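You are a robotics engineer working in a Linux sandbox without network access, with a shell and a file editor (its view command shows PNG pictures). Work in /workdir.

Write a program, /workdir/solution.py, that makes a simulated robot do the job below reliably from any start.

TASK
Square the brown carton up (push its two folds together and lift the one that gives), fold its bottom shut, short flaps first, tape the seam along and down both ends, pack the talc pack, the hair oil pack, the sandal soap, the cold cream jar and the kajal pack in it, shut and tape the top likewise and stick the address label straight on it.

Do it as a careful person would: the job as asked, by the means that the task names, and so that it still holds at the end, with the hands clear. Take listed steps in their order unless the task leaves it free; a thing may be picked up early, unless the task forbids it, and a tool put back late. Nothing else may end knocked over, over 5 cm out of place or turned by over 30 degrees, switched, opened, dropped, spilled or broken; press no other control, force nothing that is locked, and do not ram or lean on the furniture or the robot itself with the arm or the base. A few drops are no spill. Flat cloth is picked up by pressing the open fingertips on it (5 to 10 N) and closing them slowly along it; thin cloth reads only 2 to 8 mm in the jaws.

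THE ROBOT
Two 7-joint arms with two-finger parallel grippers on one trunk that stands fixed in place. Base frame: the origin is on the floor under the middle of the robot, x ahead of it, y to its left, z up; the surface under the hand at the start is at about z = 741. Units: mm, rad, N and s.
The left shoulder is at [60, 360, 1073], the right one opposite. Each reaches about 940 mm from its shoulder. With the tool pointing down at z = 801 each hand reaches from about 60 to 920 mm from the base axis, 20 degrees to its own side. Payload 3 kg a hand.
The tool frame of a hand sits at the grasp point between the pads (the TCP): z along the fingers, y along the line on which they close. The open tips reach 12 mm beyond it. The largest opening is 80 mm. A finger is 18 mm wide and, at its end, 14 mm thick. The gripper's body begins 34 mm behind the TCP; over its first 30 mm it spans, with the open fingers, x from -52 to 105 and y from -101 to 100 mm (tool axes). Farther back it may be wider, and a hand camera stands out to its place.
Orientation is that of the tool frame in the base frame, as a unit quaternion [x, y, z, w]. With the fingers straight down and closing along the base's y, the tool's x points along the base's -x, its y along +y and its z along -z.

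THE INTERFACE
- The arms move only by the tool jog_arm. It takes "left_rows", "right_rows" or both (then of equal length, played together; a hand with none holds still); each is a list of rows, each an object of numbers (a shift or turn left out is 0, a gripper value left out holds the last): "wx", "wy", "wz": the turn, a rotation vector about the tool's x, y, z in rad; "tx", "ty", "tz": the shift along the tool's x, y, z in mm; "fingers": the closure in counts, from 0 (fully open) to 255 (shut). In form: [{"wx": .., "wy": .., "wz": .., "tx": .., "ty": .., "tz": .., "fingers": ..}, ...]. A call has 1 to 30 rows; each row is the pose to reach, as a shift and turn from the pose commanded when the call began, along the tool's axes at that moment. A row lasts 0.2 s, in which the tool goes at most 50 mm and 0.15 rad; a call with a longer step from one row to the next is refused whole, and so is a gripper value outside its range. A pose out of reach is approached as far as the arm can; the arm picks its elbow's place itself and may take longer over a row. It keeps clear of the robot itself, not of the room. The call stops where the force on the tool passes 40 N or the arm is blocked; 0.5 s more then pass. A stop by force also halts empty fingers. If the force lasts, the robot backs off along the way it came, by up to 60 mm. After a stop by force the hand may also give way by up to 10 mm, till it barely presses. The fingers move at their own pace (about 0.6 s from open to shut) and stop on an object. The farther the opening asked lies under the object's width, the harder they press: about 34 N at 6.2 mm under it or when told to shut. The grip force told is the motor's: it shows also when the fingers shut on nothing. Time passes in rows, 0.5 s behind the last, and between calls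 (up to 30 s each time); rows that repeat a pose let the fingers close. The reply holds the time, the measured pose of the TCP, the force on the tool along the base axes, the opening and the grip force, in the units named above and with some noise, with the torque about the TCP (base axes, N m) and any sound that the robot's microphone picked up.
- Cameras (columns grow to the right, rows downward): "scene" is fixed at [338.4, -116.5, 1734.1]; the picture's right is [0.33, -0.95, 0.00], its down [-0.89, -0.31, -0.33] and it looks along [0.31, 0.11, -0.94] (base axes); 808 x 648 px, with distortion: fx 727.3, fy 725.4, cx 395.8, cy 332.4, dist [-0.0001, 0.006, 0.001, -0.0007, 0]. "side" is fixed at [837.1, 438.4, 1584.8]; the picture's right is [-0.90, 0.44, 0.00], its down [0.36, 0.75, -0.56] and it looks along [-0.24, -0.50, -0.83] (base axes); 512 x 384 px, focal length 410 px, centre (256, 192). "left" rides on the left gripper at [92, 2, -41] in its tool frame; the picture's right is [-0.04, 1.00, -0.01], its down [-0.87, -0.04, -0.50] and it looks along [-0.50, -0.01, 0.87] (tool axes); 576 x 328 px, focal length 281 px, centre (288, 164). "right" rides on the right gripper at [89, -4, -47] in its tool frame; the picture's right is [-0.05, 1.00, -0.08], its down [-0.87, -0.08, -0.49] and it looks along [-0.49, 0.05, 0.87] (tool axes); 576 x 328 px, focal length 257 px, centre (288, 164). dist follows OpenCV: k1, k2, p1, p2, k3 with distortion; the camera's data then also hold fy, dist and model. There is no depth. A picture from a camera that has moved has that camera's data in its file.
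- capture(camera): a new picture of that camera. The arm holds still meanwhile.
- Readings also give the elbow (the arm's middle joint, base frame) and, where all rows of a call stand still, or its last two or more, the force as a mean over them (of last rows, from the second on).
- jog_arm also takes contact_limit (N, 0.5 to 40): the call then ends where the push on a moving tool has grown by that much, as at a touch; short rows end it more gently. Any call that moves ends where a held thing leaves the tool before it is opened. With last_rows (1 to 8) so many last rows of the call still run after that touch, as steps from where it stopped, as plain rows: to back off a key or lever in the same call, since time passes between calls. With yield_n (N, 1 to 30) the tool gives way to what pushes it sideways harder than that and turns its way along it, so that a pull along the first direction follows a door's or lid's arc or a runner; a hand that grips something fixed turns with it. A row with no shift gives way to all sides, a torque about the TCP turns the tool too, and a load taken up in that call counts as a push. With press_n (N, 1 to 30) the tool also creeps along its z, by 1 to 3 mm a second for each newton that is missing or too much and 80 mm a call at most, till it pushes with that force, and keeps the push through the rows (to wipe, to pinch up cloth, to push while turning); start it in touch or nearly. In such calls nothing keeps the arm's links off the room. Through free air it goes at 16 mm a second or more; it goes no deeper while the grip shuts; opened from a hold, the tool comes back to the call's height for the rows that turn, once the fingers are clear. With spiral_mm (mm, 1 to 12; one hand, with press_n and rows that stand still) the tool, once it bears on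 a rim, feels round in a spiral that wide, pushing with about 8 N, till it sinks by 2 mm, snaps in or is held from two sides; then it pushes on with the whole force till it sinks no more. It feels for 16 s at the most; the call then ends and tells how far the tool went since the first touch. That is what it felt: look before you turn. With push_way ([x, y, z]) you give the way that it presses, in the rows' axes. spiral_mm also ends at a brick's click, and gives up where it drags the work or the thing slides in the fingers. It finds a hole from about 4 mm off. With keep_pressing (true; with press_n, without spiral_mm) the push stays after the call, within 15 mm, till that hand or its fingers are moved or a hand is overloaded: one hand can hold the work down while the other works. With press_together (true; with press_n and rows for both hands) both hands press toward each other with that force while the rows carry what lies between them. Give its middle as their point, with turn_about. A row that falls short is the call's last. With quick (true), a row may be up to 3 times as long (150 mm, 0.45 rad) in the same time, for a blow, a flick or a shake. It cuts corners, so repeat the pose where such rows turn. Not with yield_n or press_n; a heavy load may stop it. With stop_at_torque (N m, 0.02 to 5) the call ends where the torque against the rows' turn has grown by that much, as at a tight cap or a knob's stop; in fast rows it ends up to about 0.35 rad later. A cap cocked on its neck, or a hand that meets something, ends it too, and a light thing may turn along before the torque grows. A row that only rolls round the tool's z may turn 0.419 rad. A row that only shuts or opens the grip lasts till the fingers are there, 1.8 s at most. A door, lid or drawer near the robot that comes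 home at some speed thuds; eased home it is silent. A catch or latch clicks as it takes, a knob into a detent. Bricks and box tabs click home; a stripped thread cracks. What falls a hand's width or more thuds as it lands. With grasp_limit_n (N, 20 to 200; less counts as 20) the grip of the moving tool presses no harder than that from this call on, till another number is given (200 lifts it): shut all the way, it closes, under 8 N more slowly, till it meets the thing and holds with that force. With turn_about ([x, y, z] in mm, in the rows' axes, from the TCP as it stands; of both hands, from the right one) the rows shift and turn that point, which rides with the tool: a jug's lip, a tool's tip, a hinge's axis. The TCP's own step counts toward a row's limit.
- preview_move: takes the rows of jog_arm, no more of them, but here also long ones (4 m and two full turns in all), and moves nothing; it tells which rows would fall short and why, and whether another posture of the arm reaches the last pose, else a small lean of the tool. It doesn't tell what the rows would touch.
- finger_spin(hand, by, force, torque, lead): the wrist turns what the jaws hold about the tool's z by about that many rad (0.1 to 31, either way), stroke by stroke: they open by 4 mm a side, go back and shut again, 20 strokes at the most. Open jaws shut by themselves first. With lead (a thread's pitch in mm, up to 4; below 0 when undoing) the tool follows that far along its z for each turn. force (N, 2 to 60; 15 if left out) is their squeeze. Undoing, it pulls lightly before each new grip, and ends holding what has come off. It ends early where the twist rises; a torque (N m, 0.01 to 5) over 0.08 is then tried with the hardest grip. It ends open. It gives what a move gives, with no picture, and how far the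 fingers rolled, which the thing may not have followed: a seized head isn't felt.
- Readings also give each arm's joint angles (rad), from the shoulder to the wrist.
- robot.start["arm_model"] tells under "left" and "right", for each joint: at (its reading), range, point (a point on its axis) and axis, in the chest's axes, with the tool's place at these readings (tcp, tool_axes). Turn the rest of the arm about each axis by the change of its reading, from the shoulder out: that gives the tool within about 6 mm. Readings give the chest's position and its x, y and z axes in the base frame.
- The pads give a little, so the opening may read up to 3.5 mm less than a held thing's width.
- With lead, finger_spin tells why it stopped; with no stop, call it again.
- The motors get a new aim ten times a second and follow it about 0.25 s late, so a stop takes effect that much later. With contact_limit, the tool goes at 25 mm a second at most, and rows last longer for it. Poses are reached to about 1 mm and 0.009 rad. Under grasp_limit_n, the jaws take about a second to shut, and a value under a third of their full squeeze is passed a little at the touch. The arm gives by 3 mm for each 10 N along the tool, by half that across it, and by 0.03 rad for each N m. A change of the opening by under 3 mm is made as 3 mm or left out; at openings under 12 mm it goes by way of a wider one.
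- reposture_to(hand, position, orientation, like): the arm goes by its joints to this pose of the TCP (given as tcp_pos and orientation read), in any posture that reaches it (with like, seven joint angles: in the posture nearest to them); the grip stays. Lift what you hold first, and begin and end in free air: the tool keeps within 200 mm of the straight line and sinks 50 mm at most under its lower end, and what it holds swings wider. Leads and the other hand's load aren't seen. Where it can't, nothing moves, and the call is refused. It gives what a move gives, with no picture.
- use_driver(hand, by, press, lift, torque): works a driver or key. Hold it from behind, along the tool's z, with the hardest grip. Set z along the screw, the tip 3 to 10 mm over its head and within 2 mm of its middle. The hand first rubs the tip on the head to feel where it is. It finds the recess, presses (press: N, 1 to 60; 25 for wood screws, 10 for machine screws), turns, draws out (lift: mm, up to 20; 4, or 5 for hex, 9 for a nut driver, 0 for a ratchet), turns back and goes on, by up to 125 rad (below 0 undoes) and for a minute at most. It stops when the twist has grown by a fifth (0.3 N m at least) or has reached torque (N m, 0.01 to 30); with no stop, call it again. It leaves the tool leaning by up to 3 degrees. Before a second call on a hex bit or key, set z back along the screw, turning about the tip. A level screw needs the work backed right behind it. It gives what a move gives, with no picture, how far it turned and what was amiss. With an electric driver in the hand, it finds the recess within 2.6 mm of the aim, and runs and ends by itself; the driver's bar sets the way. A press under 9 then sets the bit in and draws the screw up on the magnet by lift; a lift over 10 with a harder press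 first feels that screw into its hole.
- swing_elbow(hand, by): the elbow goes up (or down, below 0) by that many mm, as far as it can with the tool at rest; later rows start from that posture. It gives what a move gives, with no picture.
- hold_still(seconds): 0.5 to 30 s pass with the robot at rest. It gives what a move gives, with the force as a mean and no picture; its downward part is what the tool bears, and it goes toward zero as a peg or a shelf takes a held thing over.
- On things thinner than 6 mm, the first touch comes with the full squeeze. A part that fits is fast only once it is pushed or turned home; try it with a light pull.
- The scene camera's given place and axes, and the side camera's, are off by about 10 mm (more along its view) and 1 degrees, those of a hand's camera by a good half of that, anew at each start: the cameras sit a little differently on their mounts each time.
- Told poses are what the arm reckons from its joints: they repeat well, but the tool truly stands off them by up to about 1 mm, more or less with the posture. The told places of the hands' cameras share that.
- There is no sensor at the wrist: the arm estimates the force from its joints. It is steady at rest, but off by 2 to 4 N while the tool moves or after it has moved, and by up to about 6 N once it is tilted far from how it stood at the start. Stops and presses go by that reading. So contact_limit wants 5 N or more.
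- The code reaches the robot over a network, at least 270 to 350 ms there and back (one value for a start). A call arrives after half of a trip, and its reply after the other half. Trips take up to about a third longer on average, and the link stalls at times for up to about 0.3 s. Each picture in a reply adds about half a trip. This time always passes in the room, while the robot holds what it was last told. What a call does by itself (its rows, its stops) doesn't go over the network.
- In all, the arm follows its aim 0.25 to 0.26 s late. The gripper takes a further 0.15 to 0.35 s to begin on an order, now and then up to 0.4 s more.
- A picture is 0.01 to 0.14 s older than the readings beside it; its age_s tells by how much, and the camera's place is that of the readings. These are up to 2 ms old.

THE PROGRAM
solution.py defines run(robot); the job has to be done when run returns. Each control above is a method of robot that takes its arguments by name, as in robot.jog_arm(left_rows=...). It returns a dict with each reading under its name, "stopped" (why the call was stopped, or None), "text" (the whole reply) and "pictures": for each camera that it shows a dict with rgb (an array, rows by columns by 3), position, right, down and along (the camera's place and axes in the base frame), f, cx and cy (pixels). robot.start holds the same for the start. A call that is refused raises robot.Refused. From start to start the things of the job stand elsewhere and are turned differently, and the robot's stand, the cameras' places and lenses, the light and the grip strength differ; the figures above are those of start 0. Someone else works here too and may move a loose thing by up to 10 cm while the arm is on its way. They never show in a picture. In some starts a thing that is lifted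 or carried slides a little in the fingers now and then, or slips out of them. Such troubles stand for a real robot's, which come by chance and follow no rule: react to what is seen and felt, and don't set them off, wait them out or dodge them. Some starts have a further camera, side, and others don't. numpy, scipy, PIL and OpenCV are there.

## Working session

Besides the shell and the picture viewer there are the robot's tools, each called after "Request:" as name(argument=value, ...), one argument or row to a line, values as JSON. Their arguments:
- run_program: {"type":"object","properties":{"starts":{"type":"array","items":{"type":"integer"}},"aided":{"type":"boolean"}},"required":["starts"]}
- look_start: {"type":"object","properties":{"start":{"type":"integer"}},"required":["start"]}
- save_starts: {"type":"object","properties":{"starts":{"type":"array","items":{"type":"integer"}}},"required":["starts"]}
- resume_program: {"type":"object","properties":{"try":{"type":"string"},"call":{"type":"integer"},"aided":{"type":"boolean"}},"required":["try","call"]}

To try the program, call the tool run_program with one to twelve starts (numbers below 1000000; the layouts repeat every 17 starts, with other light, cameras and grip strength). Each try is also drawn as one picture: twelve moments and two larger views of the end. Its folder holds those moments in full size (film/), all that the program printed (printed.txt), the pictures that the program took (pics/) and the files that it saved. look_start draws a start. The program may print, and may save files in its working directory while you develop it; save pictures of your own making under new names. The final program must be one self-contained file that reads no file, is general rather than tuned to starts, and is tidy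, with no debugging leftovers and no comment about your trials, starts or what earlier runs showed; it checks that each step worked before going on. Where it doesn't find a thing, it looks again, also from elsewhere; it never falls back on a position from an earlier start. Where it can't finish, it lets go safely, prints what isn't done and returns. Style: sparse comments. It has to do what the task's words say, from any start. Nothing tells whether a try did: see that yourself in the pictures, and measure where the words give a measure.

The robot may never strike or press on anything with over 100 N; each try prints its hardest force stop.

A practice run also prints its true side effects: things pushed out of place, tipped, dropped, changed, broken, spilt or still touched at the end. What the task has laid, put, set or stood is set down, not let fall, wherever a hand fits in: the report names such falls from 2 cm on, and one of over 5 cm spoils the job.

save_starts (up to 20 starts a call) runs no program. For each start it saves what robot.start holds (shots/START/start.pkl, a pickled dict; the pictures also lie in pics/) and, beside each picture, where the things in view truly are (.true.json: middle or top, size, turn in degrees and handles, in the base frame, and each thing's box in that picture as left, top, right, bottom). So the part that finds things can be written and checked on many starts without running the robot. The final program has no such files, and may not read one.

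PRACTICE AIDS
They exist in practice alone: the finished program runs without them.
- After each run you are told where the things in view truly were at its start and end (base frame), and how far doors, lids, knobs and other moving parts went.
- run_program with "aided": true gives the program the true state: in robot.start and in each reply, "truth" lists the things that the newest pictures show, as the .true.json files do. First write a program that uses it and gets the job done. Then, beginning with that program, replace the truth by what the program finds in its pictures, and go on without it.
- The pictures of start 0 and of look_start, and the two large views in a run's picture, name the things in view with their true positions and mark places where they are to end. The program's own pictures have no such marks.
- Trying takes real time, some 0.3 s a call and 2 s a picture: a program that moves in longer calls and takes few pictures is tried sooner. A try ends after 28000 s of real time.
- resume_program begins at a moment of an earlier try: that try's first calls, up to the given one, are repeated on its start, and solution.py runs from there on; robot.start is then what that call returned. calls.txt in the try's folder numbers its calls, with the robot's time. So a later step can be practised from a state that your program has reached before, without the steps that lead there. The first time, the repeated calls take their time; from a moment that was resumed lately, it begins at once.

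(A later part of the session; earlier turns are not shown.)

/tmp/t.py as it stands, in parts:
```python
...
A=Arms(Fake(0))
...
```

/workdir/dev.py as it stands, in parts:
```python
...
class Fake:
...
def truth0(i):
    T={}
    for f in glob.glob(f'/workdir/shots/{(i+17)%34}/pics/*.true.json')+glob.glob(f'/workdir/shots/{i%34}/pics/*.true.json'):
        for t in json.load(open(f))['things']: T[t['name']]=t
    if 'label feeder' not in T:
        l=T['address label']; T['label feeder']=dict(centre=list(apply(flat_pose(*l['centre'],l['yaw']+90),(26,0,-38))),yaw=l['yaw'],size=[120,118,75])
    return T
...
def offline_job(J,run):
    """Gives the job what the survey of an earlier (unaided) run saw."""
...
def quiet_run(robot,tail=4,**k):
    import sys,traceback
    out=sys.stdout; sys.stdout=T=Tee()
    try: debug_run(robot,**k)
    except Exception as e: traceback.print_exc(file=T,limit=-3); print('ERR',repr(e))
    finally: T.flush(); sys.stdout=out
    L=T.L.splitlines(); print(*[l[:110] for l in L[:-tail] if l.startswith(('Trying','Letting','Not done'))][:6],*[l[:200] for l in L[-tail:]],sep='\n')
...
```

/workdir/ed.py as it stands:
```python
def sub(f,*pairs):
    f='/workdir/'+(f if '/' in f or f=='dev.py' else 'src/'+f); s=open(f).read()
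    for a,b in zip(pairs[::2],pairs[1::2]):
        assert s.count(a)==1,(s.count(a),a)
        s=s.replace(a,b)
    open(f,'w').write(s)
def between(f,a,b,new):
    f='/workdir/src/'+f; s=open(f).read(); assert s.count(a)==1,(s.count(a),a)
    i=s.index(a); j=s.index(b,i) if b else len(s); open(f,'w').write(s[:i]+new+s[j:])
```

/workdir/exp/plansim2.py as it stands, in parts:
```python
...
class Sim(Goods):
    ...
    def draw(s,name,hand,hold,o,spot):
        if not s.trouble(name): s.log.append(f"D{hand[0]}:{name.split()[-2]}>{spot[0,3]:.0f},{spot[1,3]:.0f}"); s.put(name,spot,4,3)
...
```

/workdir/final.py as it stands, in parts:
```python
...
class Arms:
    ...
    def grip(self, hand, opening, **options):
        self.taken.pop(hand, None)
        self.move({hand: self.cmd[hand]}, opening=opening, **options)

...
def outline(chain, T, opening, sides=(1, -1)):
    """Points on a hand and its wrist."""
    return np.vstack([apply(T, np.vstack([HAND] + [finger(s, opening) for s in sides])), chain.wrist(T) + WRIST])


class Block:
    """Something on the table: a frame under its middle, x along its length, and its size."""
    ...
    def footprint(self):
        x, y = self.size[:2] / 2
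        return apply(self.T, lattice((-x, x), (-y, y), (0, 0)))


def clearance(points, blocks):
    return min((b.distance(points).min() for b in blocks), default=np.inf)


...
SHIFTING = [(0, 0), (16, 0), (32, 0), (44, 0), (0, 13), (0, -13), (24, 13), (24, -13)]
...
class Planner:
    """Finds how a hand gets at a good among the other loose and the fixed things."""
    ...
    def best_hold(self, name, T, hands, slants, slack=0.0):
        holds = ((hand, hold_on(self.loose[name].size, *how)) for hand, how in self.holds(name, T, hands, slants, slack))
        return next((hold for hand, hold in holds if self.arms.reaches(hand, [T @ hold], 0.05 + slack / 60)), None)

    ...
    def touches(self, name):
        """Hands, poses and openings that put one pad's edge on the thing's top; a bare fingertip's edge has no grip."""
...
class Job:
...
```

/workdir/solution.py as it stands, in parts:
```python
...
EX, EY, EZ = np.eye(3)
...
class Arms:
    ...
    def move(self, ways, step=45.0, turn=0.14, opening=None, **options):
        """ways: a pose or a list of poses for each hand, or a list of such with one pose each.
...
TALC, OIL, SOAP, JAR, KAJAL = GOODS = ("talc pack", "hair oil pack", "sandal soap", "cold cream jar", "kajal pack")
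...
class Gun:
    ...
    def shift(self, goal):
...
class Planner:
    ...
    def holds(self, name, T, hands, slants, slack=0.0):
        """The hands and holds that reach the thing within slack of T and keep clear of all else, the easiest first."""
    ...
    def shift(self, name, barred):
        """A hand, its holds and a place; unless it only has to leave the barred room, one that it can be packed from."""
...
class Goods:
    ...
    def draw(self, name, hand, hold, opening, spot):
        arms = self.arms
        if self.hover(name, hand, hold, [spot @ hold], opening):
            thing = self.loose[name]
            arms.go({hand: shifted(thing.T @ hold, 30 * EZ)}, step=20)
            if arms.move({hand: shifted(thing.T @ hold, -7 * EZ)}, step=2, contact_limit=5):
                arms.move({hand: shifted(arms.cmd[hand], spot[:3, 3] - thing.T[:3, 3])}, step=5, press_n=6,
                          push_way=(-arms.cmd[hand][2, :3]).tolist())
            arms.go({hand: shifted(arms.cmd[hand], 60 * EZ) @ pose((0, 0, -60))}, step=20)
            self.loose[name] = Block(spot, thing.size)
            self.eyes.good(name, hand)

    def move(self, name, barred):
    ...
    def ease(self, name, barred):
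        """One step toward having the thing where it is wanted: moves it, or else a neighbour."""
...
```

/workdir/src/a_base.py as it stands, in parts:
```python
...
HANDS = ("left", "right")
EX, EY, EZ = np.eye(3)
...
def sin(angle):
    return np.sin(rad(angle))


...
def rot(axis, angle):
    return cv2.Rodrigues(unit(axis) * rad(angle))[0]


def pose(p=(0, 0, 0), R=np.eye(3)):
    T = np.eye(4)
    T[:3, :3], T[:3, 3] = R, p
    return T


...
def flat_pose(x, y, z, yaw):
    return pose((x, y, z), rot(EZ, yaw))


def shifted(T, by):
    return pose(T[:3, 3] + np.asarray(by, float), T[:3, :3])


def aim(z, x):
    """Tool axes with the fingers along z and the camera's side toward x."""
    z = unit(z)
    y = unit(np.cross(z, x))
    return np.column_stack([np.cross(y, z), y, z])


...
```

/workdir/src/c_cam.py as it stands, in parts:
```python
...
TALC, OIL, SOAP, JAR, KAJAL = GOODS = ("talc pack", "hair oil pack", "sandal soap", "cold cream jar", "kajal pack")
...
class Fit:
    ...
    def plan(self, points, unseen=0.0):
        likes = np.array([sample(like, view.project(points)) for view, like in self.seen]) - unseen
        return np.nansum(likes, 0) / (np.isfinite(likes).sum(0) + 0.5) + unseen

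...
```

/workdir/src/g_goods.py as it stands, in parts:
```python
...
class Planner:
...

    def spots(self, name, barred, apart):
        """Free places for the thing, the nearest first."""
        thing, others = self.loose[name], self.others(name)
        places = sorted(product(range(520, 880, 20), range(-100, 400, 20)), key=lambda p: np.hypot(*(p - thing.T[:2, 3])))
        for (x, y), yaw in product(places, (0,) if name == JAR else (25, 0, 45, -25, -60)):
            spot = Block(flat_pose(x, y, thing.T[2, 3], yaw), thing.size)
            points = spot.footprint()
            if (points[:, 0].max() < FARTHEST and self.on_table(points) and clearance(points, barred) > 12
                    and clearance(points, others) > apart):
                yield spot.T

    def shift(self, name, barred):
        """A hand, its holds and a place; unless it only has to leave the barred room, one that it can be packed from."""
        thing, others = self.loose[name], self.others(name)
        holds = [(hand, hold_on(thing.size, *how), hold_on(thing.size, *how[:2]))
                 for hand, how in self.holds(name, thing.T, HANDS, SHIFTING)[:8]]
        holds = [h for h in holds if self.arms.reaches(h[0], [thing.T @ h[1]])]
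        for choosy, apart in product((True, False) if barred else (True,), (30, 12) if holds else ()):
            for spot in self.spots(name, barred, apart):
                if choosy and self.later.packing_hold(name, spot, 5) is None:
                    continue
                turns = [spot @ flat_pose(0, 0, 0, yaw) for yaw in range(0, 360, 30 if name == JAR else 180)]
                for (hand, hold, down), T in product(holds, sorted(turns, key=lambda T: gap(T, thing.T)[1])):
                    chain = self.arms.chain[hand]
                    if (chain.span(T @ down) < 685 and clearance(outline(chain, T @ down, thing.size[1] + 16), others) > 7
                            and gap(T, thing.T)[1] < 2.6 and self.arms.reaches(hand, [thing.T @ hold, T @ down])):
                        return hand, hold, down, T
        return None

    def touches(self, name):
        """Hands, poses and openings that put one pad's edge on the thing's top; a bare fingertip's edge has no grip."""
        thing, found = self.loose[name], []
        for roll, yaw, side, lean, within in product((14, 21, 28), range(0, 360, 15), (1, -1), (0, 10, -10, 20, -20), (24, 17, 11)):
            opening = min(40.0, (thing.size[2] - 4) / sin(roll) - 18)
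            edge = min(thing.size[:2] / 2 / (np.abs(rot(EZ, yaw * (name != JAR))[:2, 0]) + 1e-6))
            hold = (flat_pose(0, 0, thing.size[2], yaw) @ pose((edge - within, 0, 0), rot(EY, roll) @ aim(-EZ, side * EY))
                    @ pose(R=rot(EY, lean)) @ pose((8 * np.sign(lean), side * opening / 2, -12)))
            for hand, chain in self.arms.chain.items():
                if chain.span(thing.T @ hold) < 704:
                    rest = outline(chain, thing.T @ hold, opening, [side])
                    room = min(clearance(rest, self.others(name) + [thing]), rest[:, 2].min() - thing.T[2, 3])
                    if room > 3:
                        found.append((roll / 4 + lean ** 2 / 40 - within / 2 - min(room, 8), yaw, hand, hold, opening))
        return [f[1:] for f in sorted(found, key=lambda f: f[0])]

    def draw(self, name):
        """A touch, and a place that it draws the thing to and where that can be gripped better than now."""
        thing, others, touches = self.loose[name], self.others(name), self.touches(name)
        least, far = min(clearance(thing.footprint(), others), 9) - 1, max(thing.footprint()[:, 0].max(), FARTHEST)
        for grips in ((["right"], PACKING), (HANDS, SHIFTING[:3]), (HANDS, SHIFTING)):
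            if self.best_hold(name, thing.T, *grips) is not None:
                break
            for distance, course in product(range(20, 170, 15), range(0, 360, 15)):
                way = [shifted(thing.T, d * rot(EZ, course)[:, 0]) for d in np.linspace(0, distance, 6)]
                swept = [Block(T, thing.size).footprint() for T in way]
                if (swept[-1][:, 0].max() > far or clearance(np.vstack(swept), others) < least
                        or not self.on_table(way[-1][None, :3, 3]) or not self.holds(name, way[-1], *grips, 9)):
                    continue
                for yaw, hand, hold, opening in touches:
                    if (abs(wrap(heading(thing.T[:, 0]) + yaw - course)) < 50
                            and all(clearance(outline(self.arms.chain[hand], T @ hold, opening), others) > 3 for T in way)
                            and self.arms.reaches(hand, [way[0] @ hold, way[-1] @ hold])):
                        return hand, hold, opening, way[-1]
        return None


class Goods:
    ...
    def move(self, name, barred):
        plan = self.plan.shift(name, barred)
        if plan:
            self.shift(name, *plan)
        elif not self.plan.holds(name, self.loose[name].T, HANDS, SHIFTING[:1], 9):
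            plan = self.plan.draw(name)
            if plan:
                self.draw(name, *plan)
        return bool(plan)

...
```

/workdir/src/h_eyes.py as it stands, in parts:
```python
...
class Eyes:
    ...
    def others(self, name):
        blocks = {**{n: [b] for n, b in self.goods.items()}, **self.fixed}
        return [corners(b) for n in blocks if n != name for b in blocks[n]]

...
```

```bash
cd /workdir && cp src/g_goods.py v/g_goods_126.py && python3 - <<'EOF'
from ed import *
sub('src/g_goods.py',
'''    def spots(self, name, barred, apart):''','''    def spots(self, name, barred, apart, yaws):''',
'''product(places, (0,) if name == JAR else (25, 0, 45, -25, -60)):''','''product(places, (0,) if name == JAR else yaws):''',
'''            for spot in self.spots(name, barred, apart):''','''            for spot in self.spots(name, barred, apart, (25, 0, 45, -25, -60) if choosy else (0, 30, -30, 60, -60, 90)):''')
EOF
cat > exp/all17.sh <<'EOF'
#!/bin/bash
# usage: all17.sh seeds out
cd /workdir
(for g in '111_start51[0-6]' 104_start403 126_start23457; do python3 exp/plansim2.py "$g" "$1"; done > v/$2.a 2>&1) &
(for g in '111_start51[7-9]' '111_start52*' 103_start404 '104_start40[567]'; do python3 exp/plansim2.py "$g" "$1"; done > v/$2.b 2>&1) &
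wait; cat v/$2.a v/$2.b
EOF
chmod +x exp/all17.sh; (python3 exp/plansim2.py '126_start23457' 'range(3)' v & python3 exp/plansim2.py '126_start23457' 'range(3,6)' v; wait)
```

```text
23457 14 0 | Sr:oil>640,20 Dr:talc>848,-112 Sr:talc>620,220 Dr:sandal>785,-17 Dl:sandal>784,-7 Dr:sandal>766,-16 Dr:sandal>759,-32 Dr:sandal>780,-33 Sl:oil>780,260 Sr:sandal>680,20 | ok Sl:oil>640,240 ok ok ok Dl:kajal>631,214 Sl:kajal>640,220 ok 27s
23457 14 3 | Sr:oil>640,20 Dr:talc>847,-112 Sr:talc>640,240 Dr:sandal>785,-19 Dl:sandal>776,-7 Dr:sandal>772,-6 Dr:sandal>758,-27 Dr:sandal>775,-32 Dr:sandal>795,-29 Dr:sandal>784,-13 Dr:sandal>768,-12 Dr:sandal>788,-15 Dr:sandal>781,-7 Dr:sandal>765,-8 Dr:sandal>757,-33 Sl:sandal>760,260 | ok ok Sl:sandal>640,240 ok ok Dl:kajal>633,215 Sl:kajal>620,220 ok 41s
23457 14 1 | Sr:oil>640,20 Dr:talc>848,-113 Sr:talc>620,220 Dr:sandal>784,-20 Dl:sandal>769,-3 Dl:sandal>761,-18 Dr:sandal>779,-18 Dl:sandal>757,-32 Dr:sandal>780,-30 Dr:sandal>794,-35 Sl:oil>780,260 Sr:sandal>680,20 | ok Sl:oil>640,240 ok ok ok Dl:kajal>631,217 Sl:kajal>640,220 ok 34s
23457 14 4 | Sr:oil>640,20 Dr:talc>847,-114 Sr:talc>640,240 Dl:sandal>763,-2 Sl:oil>800,280 Dl:kajal>668,27 Sl:cream>680,160 Sr:sandal>600,80 | ok Sl:oil>620,240 ok ok ok Sl:kajal>660,20 ok 27s
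23457 14 2 | Sr:oil>640,20 Dr:talc>846,-113 Sr:talc>640,240 Dr:sandal>785,-21 Dl:sandal>772,-5 Sl:oil>800,280 Sr:sandal>680,20 | ok Sl:oil>640,240 ok ok ok Dl:kajal>633,217 Sl:kajal>640,220 ok 18s
23457 14 5 | Sr:oil>640,20 Dr:talc>848,-112 Sr:talc>640,240 Dr:sandal>785,-20 Sl:oil>800,280 Sr:sandal>680,20 | ok Sl:oil>640,240 ok ok ok Dl:kajal>631,216 Sl:kajal>640,220 ok 14s
```

```bash
cd /workdir && cat > exp/far.py <<'EOF'
import sys; sys.path.insert(0,'/workdir')
from dev import *
rng=np.random.default_rng(0); tot=[]
for i in range(17):
    T=truth0(i); o=[]
    for n in GOODS:
        t=T[n]; c=np.array(t['centre'][:2]); 
        ds=[]
        for _ in range(300):
            p=c+rng.uniform(50,100)*rot(EZ,rng.uniform(0,360))[:2,0]
            b=Block(flat_pose(*p,0,t['yaw']),np.array(t['size'])-(20,20,0))
            ds.append(min(np.linalg.norm(b.footprint()[:,:2]-(60,s*360),axis=1).min() for s in (1,-1)))
        tot+=ds; d=min(np.hypot(c[0]-60,c[1]-s*360) for s in (1,-1))
        if d>780: o.append(f"{n.split()[-2]} {c[0]:.0f},{c[1]:.0f} d{d:.0f}")
    lf=[t for k,t in T.items() if 'leaflet' in k or 'card' in k and 'carton' not in k]
    print(i,*o,'| feeder',np.round(T['label feeder']['centre'][:2]),[ (np.round(t['centre']),t.get('size')) for t in lf])
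tot=np.array(tot); print({r:round((tot>r).mean(),3) for r in (850,860,880,895,905,920,940,960)})
print(list(T))
EOF
python3 exp/far.py
```

```text
0 oil 850,20 d860 | feeder [847. 177.] []
1 talc 906,-96 d886 oil 843,7 d859 | feeder [856. 133.] []
2 talc 886,201 d841 | feeder [800. 316.] []
3 talc 885,-43 d884 | feeder [877. 178.] []
4 talc 907,118 d881 | feeder [842. 284.] []
5 talc 832,181 d792 | feeder [803. 321.] []
6 kajal 853,-47 d853 | feeder [883. 108.] []
7 talc 827,97 d811 | feeder [869. 250.] []
8 kajal 803,-15 d819 | feeder [821. 132.] []
9 sandal 868,-15 d879 | feeder [892. 104.] []
10 kajal 878,25 d884 | feeder [842. 165.] []
11 kajal 826,2 d846 | feeder [890. 163.] []
12 sandal 910,117 d884 cream 918,342 d858 | feeder [893. 224.] []
13 talc 846,-1 d864 | feeder [853. 125.] []
14 talc 871,-22 d879 sandal 763,-20 d781 | feeder [816. 112.] []
15 talc 838,-14 d851 | feeder [890. 114.] []
16 talc 845,101 d827 | feeder [780. 247.] []
{850: np.float64(0.072), 860: np.float64(0.062), 880: np.float64(0.041), 895: np.float64(0.027), 905: np.float64(0.02), 920: np.float64(0.01), 940: np.float64(0.003), 960: np.float64(0.0)}
['brown carton', 'talc pack', 'brown carton inside', 'hair oil pack', 'sandal soap', 'cold cream jar', 'kajal pack', 'address label', 'brown carton back bottom flap', 'brown carton front bottom flap', 'brown carton left bottom flap', 'label feeder', 'brown carton back wall', 'brown carton left wall', 'brown carton back top flap', 'brown carton front top flap']
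```

```bash
cd /workdir && cat > exp/far2.py <<'EOF'
"""How often the farthest good, moved at random, is still got at (alone with the feeder)."""
import sys; sys.path.insert(0,'/workdir')
from dev import *
runs=sorted(sum([glob.glob('/workdir/runs/'+g) for g in ('111_*','104_start40[3567]','103_start404')],[]))[int(sys.argv[1])::2]
bad=tot=0
for run in runs:
    i=int(run.split('start')[1]); J=Job(Fake(i%17)); offline_job(J,run); E=J.eyes; rng=np.random.default_rng(i)
    dist=lambda p:[np.hypot(p[0]-60,p[1]-s*360) for s in (1,-1)]
    name=max(GOODS,key=lambda n:min(dist(E.goods[n].T[:2,3]))); t=E.goods[name]; o=[]
    for k in range(12):
        while True:
            b=Block(shifted(t.T,rng.uniform(50,100)*rot(EZ,rng.uniform(0,360))[:,0]),t.size)
            if clearance(b.footprint(),J.goods.plan.others(name))>10: break
        P=Planner(J.arms,lambda p,m=0:True,{name:b},{'feeder':E.fixed['feeder']})
        tot+=1
        if P.best_hold(name,b.T,HANDS,SHIFTING) is None and P.draw(name) is None:
            bad+=1; o.append(f"({b.T[0,3]:.0f},{b.T[1,3]:.0f} t{len(P.touches(name))} {np.min([dist(p) for p in b.footprint()],0).astype(int)})")
    print(i%17,name.split()[-2],*o,flush=True)
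print(bad,tot)
EOF
time (python3 exp/far2.py 0 > v/f0 & python3 exp/far2.py 1 > v/f1; wait); cat v/f0 v/f1
```

```text
13 talc (912,-8 t0 [874 867]) (931,21 t0 [881 896]) (934,12 t0 [886 894]) (899,23 t0 [850 867]) (913,16 t0 [866 877]) (922,25 t0 [871 889]) (909,1 t0 [867 868])
14 talc (927,-16 t0 [882 871]) (934,-29 t0 [893 872]) (936,-6 t0 [886 883]) (949,-82 t0 [930 870]) (960,23 t0 [898 915]) (956,18 t0 [896 910])
16 talc (911,30 t0 [873 878])
1 talc (955,-137 t0 [976 885]) (960,-95 t0 [963 898]) (946,-160 t0 [979 872]) (937,-11 t0 [909 900]) (978,-81 t0 [974 919]) (944,-143 t0 [970 873]) (974,-73 t0 [966 917]) (968,-56 t0 [955 917])
3 talc (955,-19 t0 [923 926]) (919,44 t0 [867 913]) (939,-70 t0 [927 895]) (935,-12 t0 [901 909]) (949,-44 t0 [926 912]) (954,-83 t0 [946 907]) (935,-97 t0 [935 884])
5 talc
7 talc
9 sandal (926,-9 t0 [897 891]) (929,-38 t0 [911 883]) (939,3 t0 [904 907]) (933,-36 t0 [914 888]) (923,-52 t0 [912 873]) (924,-17 t0 [898 886]) (959,-52 t0 [945 907]) (956,1 t0 [921 922])
11 kajal (895,29 t0 [881 885]) (874,24 t0 [863 863]) (911,-1 t0 [906 888]) (884,6 t0 [878 866]) (880,26 t0 [868 870]) (912,4 t0 [905 891]) (901,-33 t0 [909 868]) (881,5 t0 [876 862]) (875,22 t0 [865 864]) (917,20 t0 [904 901])
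47 108
12 sandal (965,96 t0 [904 970]) (961,79 t0 [905 959]) (981,50 t0 [932 965]) (923,46 t0 [878 911]) (974,122 t0 [906 990]) (922,50 t0 [876 911]) (997,105 t0 [ 932 1003]) (990,78 t0 [933 985])
15 talc
0 oil (936,38 t0 [879 917]) (923,9 t0 [878 892])
2 talc
4 talc (934,39 t0 [906 907]) (961,47 t0 [928 935]) (953,191 t0 [877 994]) (914,30 t0 [889 885]) (948,75 t0 [906 935]) (928,48 t0 [896 905]) (956,91 t0 [908 949])
6 sandal
8 kajal (878,-35 t0 [870 865]) (871,7 t0 [846 877]) (890,-21 t0 [875 882])
10 kajal (863,81 t0 [811 873]) (930,-30 t0 [916 889]) (910,71 t0 [858 910]) (900,83 t0 [845 907]) (931,1 t0 [905 901]) (938,42 t0 [895 923]) (953,66 t0 [901 947]) (903,90 t0 [846 913])
28 96
real	1m20.599s
user	2m18.504s
sys	0m0.175s
```

```bash
cd /workdir && python3 - <<'EOF'
from ed import *
between('g_goods.py','    def touches(self, name):','        least, far = min(','''    def touches(self, name, stretch):
        """Hands, poses and openings that put one pad's edge on the thing's top; a bare fingertip's edge has no grip.
        At full stretch, it is put on a corner."""
        thing, found = self.loose[name], []
        leans, insets, span = ((15, -15, 28, -28), (11, 6), 716) if stretch else ((0, 10, -10, 20, -20), (24, 17, 11), 704)
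        for roll, yaw, side, lean, within in product((14 + 20 * stretch, 21, 28), range(0, 360, 15), (1, -1), leans, insets):
            opening, out = min(40.0, (thing.size[2] - 4) / sin(roll) - 18), rot(EZ, yaw)[:2, 0]
            edge = thing.size[1] / 2 if name == JAR else min(thing.size[:2] / 2 / (np.abs(out) + 1e-6))
            point = (thing.size[:2] / 2 - within) * np.sign(out) if stretch and name != JAR else (edge - within) * out
            hold = (flat_pose(*point, thing.size[2], yaw) @ pose(R=rot(EY, roll) @ aim(-EZ, side * EY) @ rot(EY, lean))
                    @ pose((8 * np.sign(lean), side * opening / 2, -12)))
            for hand, chain in self.arms.chain.items():
                if 680 * stretch < chain.span(thing.T @ hold) < span:
                    rest = outline(chain, thing.T @ hold, opening, [side])
                    room = min(clearance(rest, self.others(name) + [thing]), rest[:, 2].min() - thing.T[2, 3])
                    if room > 3:
                        found.append((roll / 4 + lean ** 2 / 40 - within / 2 - min(room, 8), yaw, hand, hold, opening))
        return [f[1:] for f in sorted(found, key=lambda f: f[0])]

    def draw(self, name, stretch):
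        """A touch, and a place that it draws the thing to and where that can be gripped better than now."""
        thing, others, touches = self.loose[name], self.others(name), self.touches(name, stretch)
''')
sub('src/g_goods.py','''            if self.best_hold(name, thing.T, *grips) is not None:''','''            if not touches or self.best_hold(name, thing.T, *grips) is not None:''',
'''plan = self.plan.draw(name)''','''plan = self.plan.draw(name, False) or self.plan.draw(name, True)''')
sub('exp/far2.py','P.draw(name) is None','(P.draw(name,False) or P.draw(name,True)) is None','P.touches(name)','P.touches(name,True)')
EOF
time (python3 exp/far2.py 0 > v/f0 & python3 exp/far2.py 1 > v/f1; wait); cat v/f0 v/f1
```

```text
13 talc (931,21 t0 [881 896]) (934,12 t0 [886 894])
14 talc (960,23 t0 [898 915]) (956,18 t0 [896 910])
16 talc
1 talc (960,-95 t0 [963 898]) (937,-11 t0 [909 900]) (978,-81 t0 [974 919]) (974,-73 t0 [966 917]) (968,-56 t0 [955 917])
3 talc (955,-19 t0 [923 926]) (935,-12 t0 [901 909]) (949,-44 t0 [926 912]) (954,-83 t0 [946 907])
5 talc
7 talc
9 sandal (939,3 t0 [904 907]) (959,-52 t0 [945 907]) (956,1 t0 [921 922])
11 kajal (895,29 t0 [881 885]) (911,-1 t0 [906 888]) (912,4 t0 [905 891]) (917,20 t0 [904 901])
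20 108
12 sandal (965,96 t0 [904 970]) (961,79 t0 [905 959]) (981,50 t0 [932 965]) (974,122 t0 [906 990]) (997,105 t0 [ 932 1003]) (990,78 t0 [933 985])
15 talc
0 oil
2 talc
4 talc (934,39 t0 [906 907]) (961,47 t0 [928 935]) (948,75 t0 [906 935]) (928,48 t0 [896 905]) (956,91 t0 [908 949])
6 sandal
8 kajal
10 kajal (930,-30 t0 [916 889]) (900,83 t0 [845 907]) (931,1 t0 [905 901]) (938,42 t0 [895 923]) (953,66 t0 [901 947]) (903,90 t0 [846 913])
17 96
real	0m50.095s
user	1m32.764s
sys	0m0.173s
```

```bash
cd /workdir && cat exp/full.py; cat > exp/stretch.py <<'EOF'
import sys; sys.path.insert(0,'/workdir')
from dev import *
def prep(J,robot):
    def step():
        E=J.eyes; G=J.goods; A=J.arms
        sh=A.chain['right'].shoulder; near=lambda b:[round(np.linalg.norm(b.footprint()[:,:2]-A.chain[h].shoulder[:2],axis=1).min()) for h in HANDS]
        name=max(GOODS,key=lambda n:min(near(E.goods[n])))
        for _ in range(3):
            t=E.goods[name]
            if not G.plan.touches(name,False) and not G.plan.holds(name,t.T,HANDS,SHIFTING): break
            for d in range(80,0,-4):
                far=Block(shifted(t.T,d*EX),t.size); P=Planner(A,E.on_table,{**E.goods,name:far},E.fixed)
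                ts=[x for x in P.touches(name,True) if clearance(outline(A.chain[x[1]],t.T@x[2],x[3]),P.others(name))>3]
                if len(ts)>2: break
            _,hand,hold,o=ts[0]
            G.draw(name,hand,hold,o,far.T); print('pushed',name,d,hand,near(E.goods[name]))
        for _ in range(3):
            t=E.goods[name]
            if G.plan.shift(name,[]): print('has shift'); break
            p=G.plan.draw(name,False); s=not p; p=p or G.plan.draw(name,True)
            if not p: print('no draw',near(t)); break
            print('draw stretch',s,p[0],'span',round(A.chain[p[0]].span(t.T@p[1])),'z',p[1][2,:3].round(2).tolist(),'open',round(p[2]),t.T[:2,3],p[3][:2,3],robot.n)
            G.draw(name,*p); print('now',E.goods[name].T[:2,3],near(E.goods[name]))
    J.square=step; J.park_gun=lambda:None
def run(robot): quiet_run(robot,22,prep=prep,last=2,retry=False)
EOF
cp exp/stretch.py solution.py
```

```text
import sys; sys.path.insert(0,'/workdir')
from dev import *
def run(robot): quiet_run(robot,1)
```

Request:
run_program(
  starts=[27,26,20,28],
  aided=true,
)

```text
start 27: the program ran to its end; ended at 64 s after 33 calls; force stops 0; side effects: none; picture: runs/127_start27/film.png
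truly, at the start (base frame, mm): brown carton middle [721.0, -200.0, 744.0], turned -64.0 degrees; talc pack middle [601.0, 55.0, 757.0], turned 178.0 degrees; brown carton inside top [683.0, -218.0, 820.0], turned -64.0 degrees; hair oil pack middle [744.0, 24.0, 760.0], turned -99.0 degrees; sandal soap middle [639.0, -43.0, 755.0], turned -102.0 degrees; cold cream jar middle [717.0, 139.0, 759.0], turned -98.0 degrees; kajal pack middle [878.0, 25.0, 752.0], turned -158.0 degrees; address label middle [817.0, 159.0, 817.0], turned -75.0 degrees; brown carton back bottom flap middle [707.0, -372.0, 753.0], turned to 0.0 degrees (shut 90.0, open 0.0); brown carton front bottom flap middle [643.0, -237.0, 744.0], turned to 0.0 degrees (shut 90.0, open 0.0); brown carton right bottom flap middle [726.0, -402.0, 746.0], turned to -0.0 degrees (shut 90.0, open 0.0); brown carton left bottom flap middle [631.0, -203.0, 750.0], turned to 0.0 degrees (shut 90.0, open 0.0); label feeder middle [842.0, 165.0, 779.0], turned -75.0 degrees; brown carton back wall middle [785.0, -335.0, 753.0], turned to 178.0 degrees (shut 90.0, open 0.0); brown carton right wall middle [800.0, -367.0, 746.0], turned to 2.0 degrees (shut 90.0, open 0.0); brown carton left wall middle [705.0, -168.0, 750.0], turned to 2.0 degrees (shut 90.0, open 0.0)
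truly, at the end (base frame, mm): brown carton middle [721.0, -200.0, 744.0], turned -64.0 degrees; talc pack middle [601.0, 55.0, 757.0], turned 178.0 degrees; brown carton inside top [683.0, -218.0, 820.0], turned -64.0 degrees; hair oil pack middle [744.0, 24.0, 760.0], turned -99.0 degrees; sandal soap middle [639.0, -43.0, 755.0], turned -102.0 degrees; cold cream jar middle [717.0, 139.0, 759.0], turned -98.0 degrees; kajal pack middle [878.0, 25.0, 752.0], turned -158.0 degrees; address label middle [817.0, 159.0, 817.0], turned -75.0 degrees; green nail polish middle [667.0, 723.0, 780.0], turned -75.0 degrees; brown carton back bottom flap middle [707.0, -372.0, 753.0], turned to 0.0 degrees (shut 90.0, open 0.0)
truly, parts that move: brown carton back bottom flap turns from 90 (shut) to 0 (open) degrees: 0 at the start, 0 to 0 on the way, 0 at the end; brown carton front bottom flap turns from 90 (shut) to 0 (open) degrees: 0 at the start, 0 to 0 on the way, 0 at the end; brown carton right bottom flap turns from 90 (shut) to 0 (open) degrees: -0 at the start, -0 to -0 on the way, -0 at the end; brown carton left bottom flap turns from 90 (shut) to 0 (open) degrees: 0 at the start, 0 to 0 on the way, 0 at the end; brown carton back wall turns from 90 (shut) to 0 (open) degrees: 178 at the start, 178 to 178 on the way, 178 at the end; brown carton right wall turns from 90 (shut) to 0 (open) degrees: 2 at the start, 2 to 2 on the way, 2 at the end; brown carton left wall turns from 90 (shut) to 0 (open) degrees: 2 at the start, 2 to 2 on the way, 2 at the end; brown carton left top flap turns from 90 (shut) to 0 (open) degrees: 0 at the start, 0 to 0 on the way, 0 at the end
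== 0 look over the table [0] 0s real 0
   [33] see address label 818 159 15 [1] q94 e(0.8 -0.4 0.0)
   gun 5894 q0.93 / 2128 q0.52
   [33] see tape gun 802 -642 48 [0] q93 
   [33] see talc pack 602 56 -2 [104  51  31] q98 e(-1.1 -0.7 0.1)
   [33] see hair oil pack 746 24 81 [107  36  36] q98 e(-0.3 2.1 -0.2)
   [33] see sandal soap 641 -43 78 [77 50 27] q93 e(-0.6 1.5 0.1)
   [33] see cold cream jar 718 139 0 [50 52 34] q100 e(-0.3 0.8 -0.0)
   [33] see kajal pack 879 25 22 [82 23 19] q96 e(-0.6 -0.1 -0.1)
   [33] see flat carton 754 -267 25 [0] q94 e(-0.1 0.4 -0.6) dz0.7
== 1 lay the tape gun aside [33] 64s real 53
== 2 square the carton up [33] 64s real 53
no draw [847, 863]
END 64.2 55

start 26: the program ran to its end; ended at 91 s after 42 calls; force stops 0; side effects: none; picture: runs/127_start26/film.png
truly, at the start (base frame, mm): brown carton middle [776.0, -249.0, 747.0], turned -113.0 degrees; talc pack middle [752.0, 20.0, 760.0], turned 51.0 degrees; brown carton inside top [737.0, -232.0, 824.0], turned -113.0 degrees; hair oil pack middle [631.0, 12.0, 763.0], turned 12.0 degrees; sandal soap middle [868.0, -15.0, 758.0], turned -178.0 degrees; cold cream jar middle [755.0, -89.0, 763.0], turned 119.0 degrees; kajal pack middle [729.0, 224.0, 755.0], turned 92.0 degrees; address label middle [868.0, 95.0, 820.0], turned -69.0 degrees; brown carton back bottom flap middle [638.0, -354.0, 756.0], turned to 0.0 degrees (shut 90.0, open 0.0); brown carton right bottom flap middle [628.0, -388.0, 750.0], turned to -0.0 degrees (shut 90.0, open 0.0); brown carton front bottom flap middle [696.0, -215.0, 747.0], turned to 0.0 degrees (shut 90.0, open 0.0); label feeder middle [892.0, 104.0, 783.0], turned -69.0 degrees; brown carton back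 wall middle [718.0, -387.0, 756.0], turned to 178.0 degrees (shut 90.0, open 0.0); brown carton left bottom flap middle [713.0, -184.0, 754.0], turned to 0.0 degrees (shut 90.0, open 0.0)
truly, at the end (base frame, mm): brown carton middle [776.0, -249.0, 747.0], turned -113.0 degrees; talc pack middle [752.0, 20.0, 760.0], turned 51.0 degrees; brown carton inside top [737.0, -232.0, 824.0], turned -113.0 degrees; hair oil pack middle [631.0, 12.0, 763.0], turned 12.0 degrees; sandal soap middle [892.0, -14.0, 758.0], turned -177.0 degrees; cold cream jar middle [755.0, -89.0, 763.0], turned 119.0 degrees; kajal pack middle [729.0, 224.0, 755.0], turned 92.0 degrees; address label middle [868.0, 95.0, 820.0], turned -69.0 degrees; brown carton left wall middle [789.0, -216.0, 754.0], turned to 2.0 degrees (shut 90.0, open 0.0); label feeder middle [892.0, 104.0, 783.0], turned -69.0 degrees; brown carton left bottom flap middle [713.0, -184.0, 754.0], turned to 0.0 degrees (shut 90.0, open 0.0); brown carton left top flap middle [865.0, -248.0, 754.0], turned to 0.0 degrees (shut 90.0, open 0.0); brown carton front bottom flap middle [696.0, -215.0, 747.0], turned to 0.0 degrees (shut 90.0, open 0.0); brown carton front top flap middle [855.0, -282.0, 747.0], turned to 0.0 degrees (shut 90.0, open 0.0); leaflet middle [1088.0, -292.0, 878.0], turned -89.0 degrees; brown carton back wall middle [718.0, -387.0, 756.0], turned to 178.0 degrees (shut 90.0, open 0.0)
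truly, parts that move: brown carton back bottom flap turns from 90 (shut) to 0 (open) degrees: 0 at the start, 0 to 0 on the way, 0 at the end; brown carton right bottom flap turns from 90 (shut) to 0 (open) degrees: -0 at the start, -0 to -0 on the way, -0 at the end; brown carton front bottom flap turns from 90 (shut) to 0 (open) degrees: 0 at the start, 0 to 0 on the way, 0 at the end; brown carton back wall turns from 90 (shut) to 0 (open) degrees: 178 at the start, 178 to 178 on the way, 178 at the end; brown carton left bottom flap turns from 90 (shut) to 0 (open) degrees: 0 at the start, 0 to 0 on the way, 0 at the end; brown carton left wall turns from 90 (shut) to 0 (open) degrees: 2 at the start, 2 to 2 on the way, 2 at the end; brown carton left top flap turns from 90 (shut) to 0 (open) degrees: 0 at the start, 0 to 0 on the way, 0 at the end; brown carton front top flap turns from 90 (shut) to 0 (open) degrees: 0 at the start, 0 to 0 on the way, 0 at the end
== 0 look over the table [0] 0s real 0
   [33] see address label 867 94 21 [1] q100 e(-0.8 -0.5 0.1)
   gun 4417 q0.92 / 1336 q0.42
   [33] see tape gun 725 -748 50 [0] q92 
   [33] see talc pack 751 19 51 [103  52  28] q98 e(-1.2 0.3 -0.5)
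   [33] see hair oil pack 630 12 12 [105  34  36] q95 e(-0.8 -0.1 -0.2)
   [33] see sandal soap 868 -15 2 [75 49 26] q100 e(0.2 -0.4 -0.4)
   [33] see cold cream jar 754 -90 0 [50 52 35] q100 e(-0.1 0.9 -0.0)
   [33] see kajal pack 729 224 92 [81 23 19] q89 e(-0.4 0.1 0.2)
   [33] see flat carton 746 -318 -23 [0] q94 e(-0.3 -0.5 0.2) dz0.1
== 1 lay the tape gun aside [33] 62s real 53
== 2 square the carton up [33] 62s real 53
   [37] see sandal soap 869 -14 2 [76 49 27] q87 e(-0.6 -0.5 -0.3)
  [39] 85.8 jog_arm  R [842.  -53.  778.2] F[-0.9 -1.1  3.4] w40.0 STOP stopped in row 18 (right hand): touch
   drawn to [895.8 -14.7]
   [42] see sandal soap 892 -13 3 [76 49 27] q89 e(0.0 -0.6 0.3)
pushed sandal soap 28 right [867, 857]
no draw [867, 857]
END 89.9 76

start 20: the program ran to its end; ended at 88 s after 40 calls; force stops 0; side effects: none; picture: runs/127_start20/film.png
truly, at the start (base frame, mm): brown carton middle [694.0, -178.0, 748.0], turned -99.0 degrees; talc pack middle [885.0, -43.0, 761.0], turned 102.0 degrees; brown carton inside top [652.0, -172.0, 825.0], turned -99.0 degrees; hair oil pack middle [642.0, 95.0, 764.0], turned -75.0 degrees; sandal soap middle [745.0, 52.0, 760.0], turned 32.0 degrees; cold cream jar middle [572.0, 109.0, 763.0], turned -142.0 degrees; kajal pack middle [554.0, -25.0, 756.0], turned -102.0 degrees; address label middle [851.0, 180.0, 822.0], turned -93.0 degrees; brown carton back bottom flap middle [586.0, -313.0, 757.0], turned to 0.0 degrees (shut 90.0, open 0.0); brown carton front bottom flap middle [609.0, -165.0, 748.0], turned to 0.0 degrees (shut 90.0, open 0.0); brown carton left bottom flap middle [618.0, -131.0, 755.0], turned to 0.0 degrees (shut 90.0, open 0.0); brown carton back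 wall middle [671.0, -326.0, 757.0], turned to 178.0 degrees (shut 90.0, open 0.0); brown carton left wall middle [699.0, -144.0, 755.0], turned to 2.0 degrees (shut 90.0, open 0.0); label feeder middle [877.0, 178.0, 784.0], turned -93.0 degrees; brown carton back top flap middle [756.0, -340.0, 757.0], turned to 0.0 degrees (shut 90.0, open 0.0)
truly, at the end (base frame, mm): brown carton middle [694.0, -178.0, 748.0], turned -99.0 degrees; talc pack middle [915.0, -42.0, 761.0], turned 111.0 degrees; brown carton inside top [652.0, -172.0, 825.0], turned -99.0 degrees; hair oil pack middle [642.0, 95.0, 764.0], turned -75.0 degrees; sandal soap middle [745.0, 52.0, 760.0], turned 32.0 degrees; cold cream jar middle [572.0, 109.0, 763.0], turned -142.0 degrees; kajal pack middle [554.0, -25.0, 756.0], turned -102.0 degrees; address label middle [851.0, 180.0, 822.0], turned -93.0 degrees; brown carton left top flap middle [781.0, -156.0, 755.0], turned to 0.0 degrees (shut 90.0, open 0.0); brown carton front top flap middle [779.0, -192.0, 748.0], turned to 0.0 degrees (shut 90.0, open 0.0); brown carton left wall middle [699.0, -144.0, 755.0], turned to 2.0 degrees (shut 90.0, open 0.0); leaflet middle [1085.0, -221.0, 879.0], turned -85.0 degrees; brown carton back top flap middle [756.0, -340.0, 757.0], turned to 0.0 degrees (shut 90.0, open 0.0); brown carton left bottom flap middle [618.0, -131.0, 755.0], turned to 0.0 degrees (shut 90.0, open 0.0); brown carton front bottom flap middle [609.0, -165.0, 748.0], turned to 0.0 degrees (shut 90.0, open 0.0); label feeder middle [877.0, 178.0, 784.0], turned -93.0 degrees
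truly, parts that move: brown carton back bottom flap turns from 90 (shut) to 0 (open) degrees: 0 at the start, 0 to 0 on the way, 0 at the end; brown carton front bottom flap turns from 90 (shut) to 0 (open) degrees: 0 at the start, 0 to 0 on the way, 0 at the end; brown carton left bottom flap turns from 90 (shut) to 0 (open) degrees: 0 at the start, 0 to 0 on the way, 0 at the end; brown carton back wall turns from 90 (shut) to 0 (open) degrees: 178 at the start, 178 to 178 on the way, 178 at the end; brown carton left wall turns from 90 (shut) to 0 (open) degrees: 2 at the start, 2 to 2 on the way, 2 at the end; brown carton back top flap turns from 90 (shut) to 0 (open) degrees: 0 at the start, 0 to 0 on the way, 0 at the end; brown carton left top flap turns from 90 (shut) to 0 (open) degrees: 0 at the start, 0 to 0 on the way, 0 at the end; brown carton front top flap turns from 90 (shut) to 0 (open) degrees: 0 at the start, 0 to 0 on the way, 0 at the end
== 0 look over the table [0] 0s real 0
   [31] see address label 851 180 -3 [0] q92 e(-0.2 0.0 0.3)
   gun 5630 q0.88 / 1205 q0.46
   [31] see tape gun 686 -543 322 [-1] q88 
   [31] see talc pack 885 -42 102 [101  50  29] q100 e(0.7 -0.4 -0.4)
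   [31] see hair oil pack 642 95 106 [102  34  36] q97 e(0.1 -0.5 0.8)
   [31] see sandal soap 745 52 32 [75 48 26] q100 e(0.4 0.3 0.0)
   [31] see cold cream jar 572 109 0 [50 52 34] q99 e(0.5 0.2 -0.0)
   [31] see kajal pack 555 -25 78 [81 22 20] q84 e(-0.3 0.8 -0.5)
   [31] see flat carton 683 -252 -9 [0] q94 e(0.5 -0.4 0.1) dz-0.4
== 1 lay the tape gun aside [31] 60s real 49
== 2 square the carton up [31] 60s real 49
   [35] see talc pack 885 -42 102 [102  49  29] q100 e(0.6 -0.6 -0.2)
  [37] 83.3 jog_arm  R [ 870.8 -113.2  782.6] F[-0.3  0.2  0.4] w40.0 STOP stopped in row 18 (right hand): touch
   drawn to [925.2 -42.2]
   [40] see talc pack 917 -41 111 [102  48  29] q99 e(-0.1 -1.6 -0.1)
pushed talc pack 40 right [893, 890]
no draw [893, 890]
END 87.7 71

start 28: the program ran to its end; ended at 182 s after 81 calls; force stops 0; side effects: none; picture: runs/127_start28/film.png
truly, at the start (base frame, mm): brown carton middle [766.0, -186.0, 735.0], turned -102.0 degrees; talc pack middle [652.0, 193.0, 749.0], turned -105.0 degrees; brown carton inside top [724.0, -178.0, 812.0], turned -102.0 degrees; hair oil pack middle [638.0, 47.0, 752.0], turned -121.0 degrees; sandal soap middle [746.0, 90.0, 748.0], turned -70.0 degrees; cold cream jar middle [760.0, 238.0, 751.0], turned 52.0 degrees; kajal pack middle [826.0, 2.0, 744.0], turned -104.0 degrees; address label middle [865.0, 155.0, 809.0], turned -71.0 degrees; brown carton back bottom flap middle [650.0, -315.0, 745.0], turned to 0.0 degrees (shut 90.0, open 0.0); brown carton right bottom flap middle [647.0, -351.0, 738.0], turned to -0.0 degrees (shut 90.0, open 0.0); brown carton front bottom flap middle [681.0, -169.0, 735.0], turned to 0.0 degrees (shut 90.0, open 0.0); brown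 carton back wall middle [735.0, -333.0, 745.0], turned to 178.0 degrees (shut 90.0, open 0.0); brown carton left bottom flap middle [692.0, -135.0, 742.0], turned to 0.0 degrees (shut 90.0, open 0.0); brown carton left wall middle [773.0, -152.0, 742.0], turned to 2.0 degrees (shut 90.0, open 0.0); brown carton back top flap middle [819.0, -351.0, 745.0], turned to 0.0 degrees (shut 90.0, open 0.0); brown carton front top flap middle [850.0, -204.0, 735.0], turned to 0.0 degrees (shut 90.0, open 0.0)
truly, at the end (base frame, mm): brown carton middle [766.0, -186.0, 735.0], turned -102.0 degrees; talc pack middle [652.0, 193.0, 749.0], turned -105.0 degrees; brown carton inside top [724.0, -178.0, 812.0], turned -102.0 degrees; hair oil pack middle [638.0, 47.0, 752.0], turned -121.0 degrees; sandal soap middle [746.0, 90.0, 748.0], turned -70.0 degrees; cold cream jar middle [760.0, 238.0, 751.0], turned 52.0 degrees; kajal pack middle [879.0, 5.0, 744.0], turned -95.0 degrees; address label middle [865.0, 155.0, 809.0], turned -71.0 degrees; brown carton left bottom flap middle [692.0, -135.0, 742.0], turned to 0.0 degrees (shut 90.0, open 0.0); brown carton front bottom flap middle [681.0, -169.0, 735.0], turned to 0.0 degrees (shut 90.0, open 0.0); brown carton left wall middle [773.0, -152.0, 742.0], turned to 2.0 degrees (shut 90.0, open 0.0); brown carton left top flap middle [854.0, -169.0, 742.0], turned to 0.0 degrees (shut 90.0, open 0.0); brown carton back bottom flap middle [650.0, -315.0, 745.0], turned to 0.0 degrees (shut 90.0, open 0.0); brown carton front top flap middle [850.0, -204.0, 735.0], turned to 0.0 degrees (shut 90.0, open 0.0); brown carton back wall middle [735.0, -333.0, 745.0], turned to 178.0 degrees (shut 90.0, open 0.0)
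truly, parts that move: brown carton back bottom flap turns from 90 (shut) to 0 (open) degrees: 0 at the start, 0 to 0 on the way, 0 at the end; brown carton right bottom flap turns from 90 (shut) to 0 (open) degrees: -0 at the start, -0 to -0 on the way, -0 at the end; brown carton front bottom flap turns from 90 (shut) to 0 (open) degrees: 0 at the start, 0 to 0 on the way, 0 at the end; brown carton back wall turns from 90 (shut) to 0 (open) degrees: 178 at the start, 178 to 178 on the way, 178 at the end; brown carton left bottom flap turns from 90 (shut) to 0 (open) degrees: 0 at the start, 0 to 0 on the way, 0 at the end; brown carton left wall turns from 90 (shut) to 0 (open) degrees: 2 at the start, 2 to 2 on the way, 2 at the end; brown carton back top flap turns from 90 (shut) to 0 (open) degrees: 0 at the start, 0 to 0 on the way, 0 at the end; brown carton front top flap turns from 90 (shut) to 0 (open) degrees: 0 at the start, 0 to 0 on the way, 0 at the end
draw stretch True right span 710 z [-0.24, -0.36, -0.9] open 26 [879.2   3.2] [784.2   3.2] 41
   [45] see kajal pack 879 3 80 [88 23 20] q100 e(3.4 -2.3 -0.6)
  [47] 104.0 jog_arm  R [850.9 -31.  762.7] F[0.5 1.5 1. ] w26.1 STOP stopped in row 18 (right hand): touch
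   drawn to [784.2   3.2]
   [50] see kajal pack 754 85 88 [88 23 20] q0 e(-55.8 -140.5 8.5)
   [55] see kajal pack 882 6 80 [87 23 20] q100 e(-0.1 -0.7 0.4)
now [882.3   6.3] [874, 867]
draw stretch True right span 714 z [-0.24, -0.36, -0.9] open 26 [882.3   6.3] [790.6 -18.3] 55
   [58] see kajal pack 880 3 80 [87 23 20] q93 e(3.0 -2.0 0.3)
  [60] 134.7 jog_arm  R [849.  -28.9 762.6] F[-0.6  1.   0.7] w26.1 STOP stopped in row 16 (right hand): touch
   drawn to [790.6 -18.3]
   [63] see kajal pack 754 84 92 [87 23 20] q8 e(-70.0 -128.7 5.6)
   [68] see kajal pack 878 6 85 [87 23 20] q100 e(-0.5 -0.1 -0.6)
now [877.9   5.5] [867, 865]
draw stretch True right span 713 z [-0.24, -0.36, -0.9] open 26 [877.9   5.5] [797.9   5.5] 68
   [71] see kajal pack 876 3 85 [87 23 20] q100 e(2.5 -2.0 -0.6)
  [73] 164.3 jog_arm  R [848.  -33.1 762.8] F[0.1 1.1 2. ] w25.7 STOP stopped in row 15 (right hand): touch
   drawn to [797.9   5.5]
   [76] see kajal pack 756 87 93 [87 23 20] q3 e(-71.1 -130.0 8.4)
   [81] see kajal pack 878 6 85 [87 23 20] q100 e(-0.7 -0.8 -0.0)
now [878.3   5.7] [868, 866]
END 181.0 129
```

```bash
cd /workdir && python3 - <<'EOF'
from ed import *
sub('src/g_goods.py','''                arms.move({hand: shifted(arms.cmd[hand], spot[:3, 3] - thing.T[:3, 3])}, step=5, press_n=6,
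                          push_way=(-arms.cmd[hand][2, :3]).tolist())''','''                touch = arms.cmd[hand]
                arms.move({hand: [touch] * 7 + [shifted(touch, spot[:3, 3] - thing.T[:3, 3])]}, step=5, press_n=6,
                          push_way=(-touch[2, :3]).tolist())''')
EOF
cat > exp/stretch2.py <<'EOF'
import sys; sys.path.insert(0,'/workdir')
from dev import *
CASES={28:(KAJAL,879,5,85),26:(SOAP,892,-14,3),20:(TALC,915,-42,111)}
def run(robot):
    y=robot.start['right_tcp_pos']; S=START; name,*p=CASES[S]
    def prep(J,robot):
        E=J.eyes; G=J.goods; A=J.arms
        E.goods[name]=Block(flat_pose(*p[:2],E.table,p[2]),E.goods[name].size); draw=G.draw
        def told(n,*p):
            t=E.goods[n]; print('draw',n,p[0],'span',round(A.chain[p[0]].span(t.T@p[1])),'z',p[1][2,:3].round(2).tolist(),'open',round(p[2]),t.T[:2,3],p[3][:2,3]); draw(n,*p)
        G.draw=told
        def step():
            x0=E.goods[name].T[0,3]
            for _ in range(6):
                if E.goods[name].T[0,3]<x0-30: break
                G.ease(name,[])
        J.square=step
    quiet_run(robot,16,state=f'/workdir/runs/127_start{S}/state02.pkl',prep=prep,last=2,retry=False)
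EOF
sed 's/START/28/' exp/stretch2.py > solution.py
```

```text
(no output)
```

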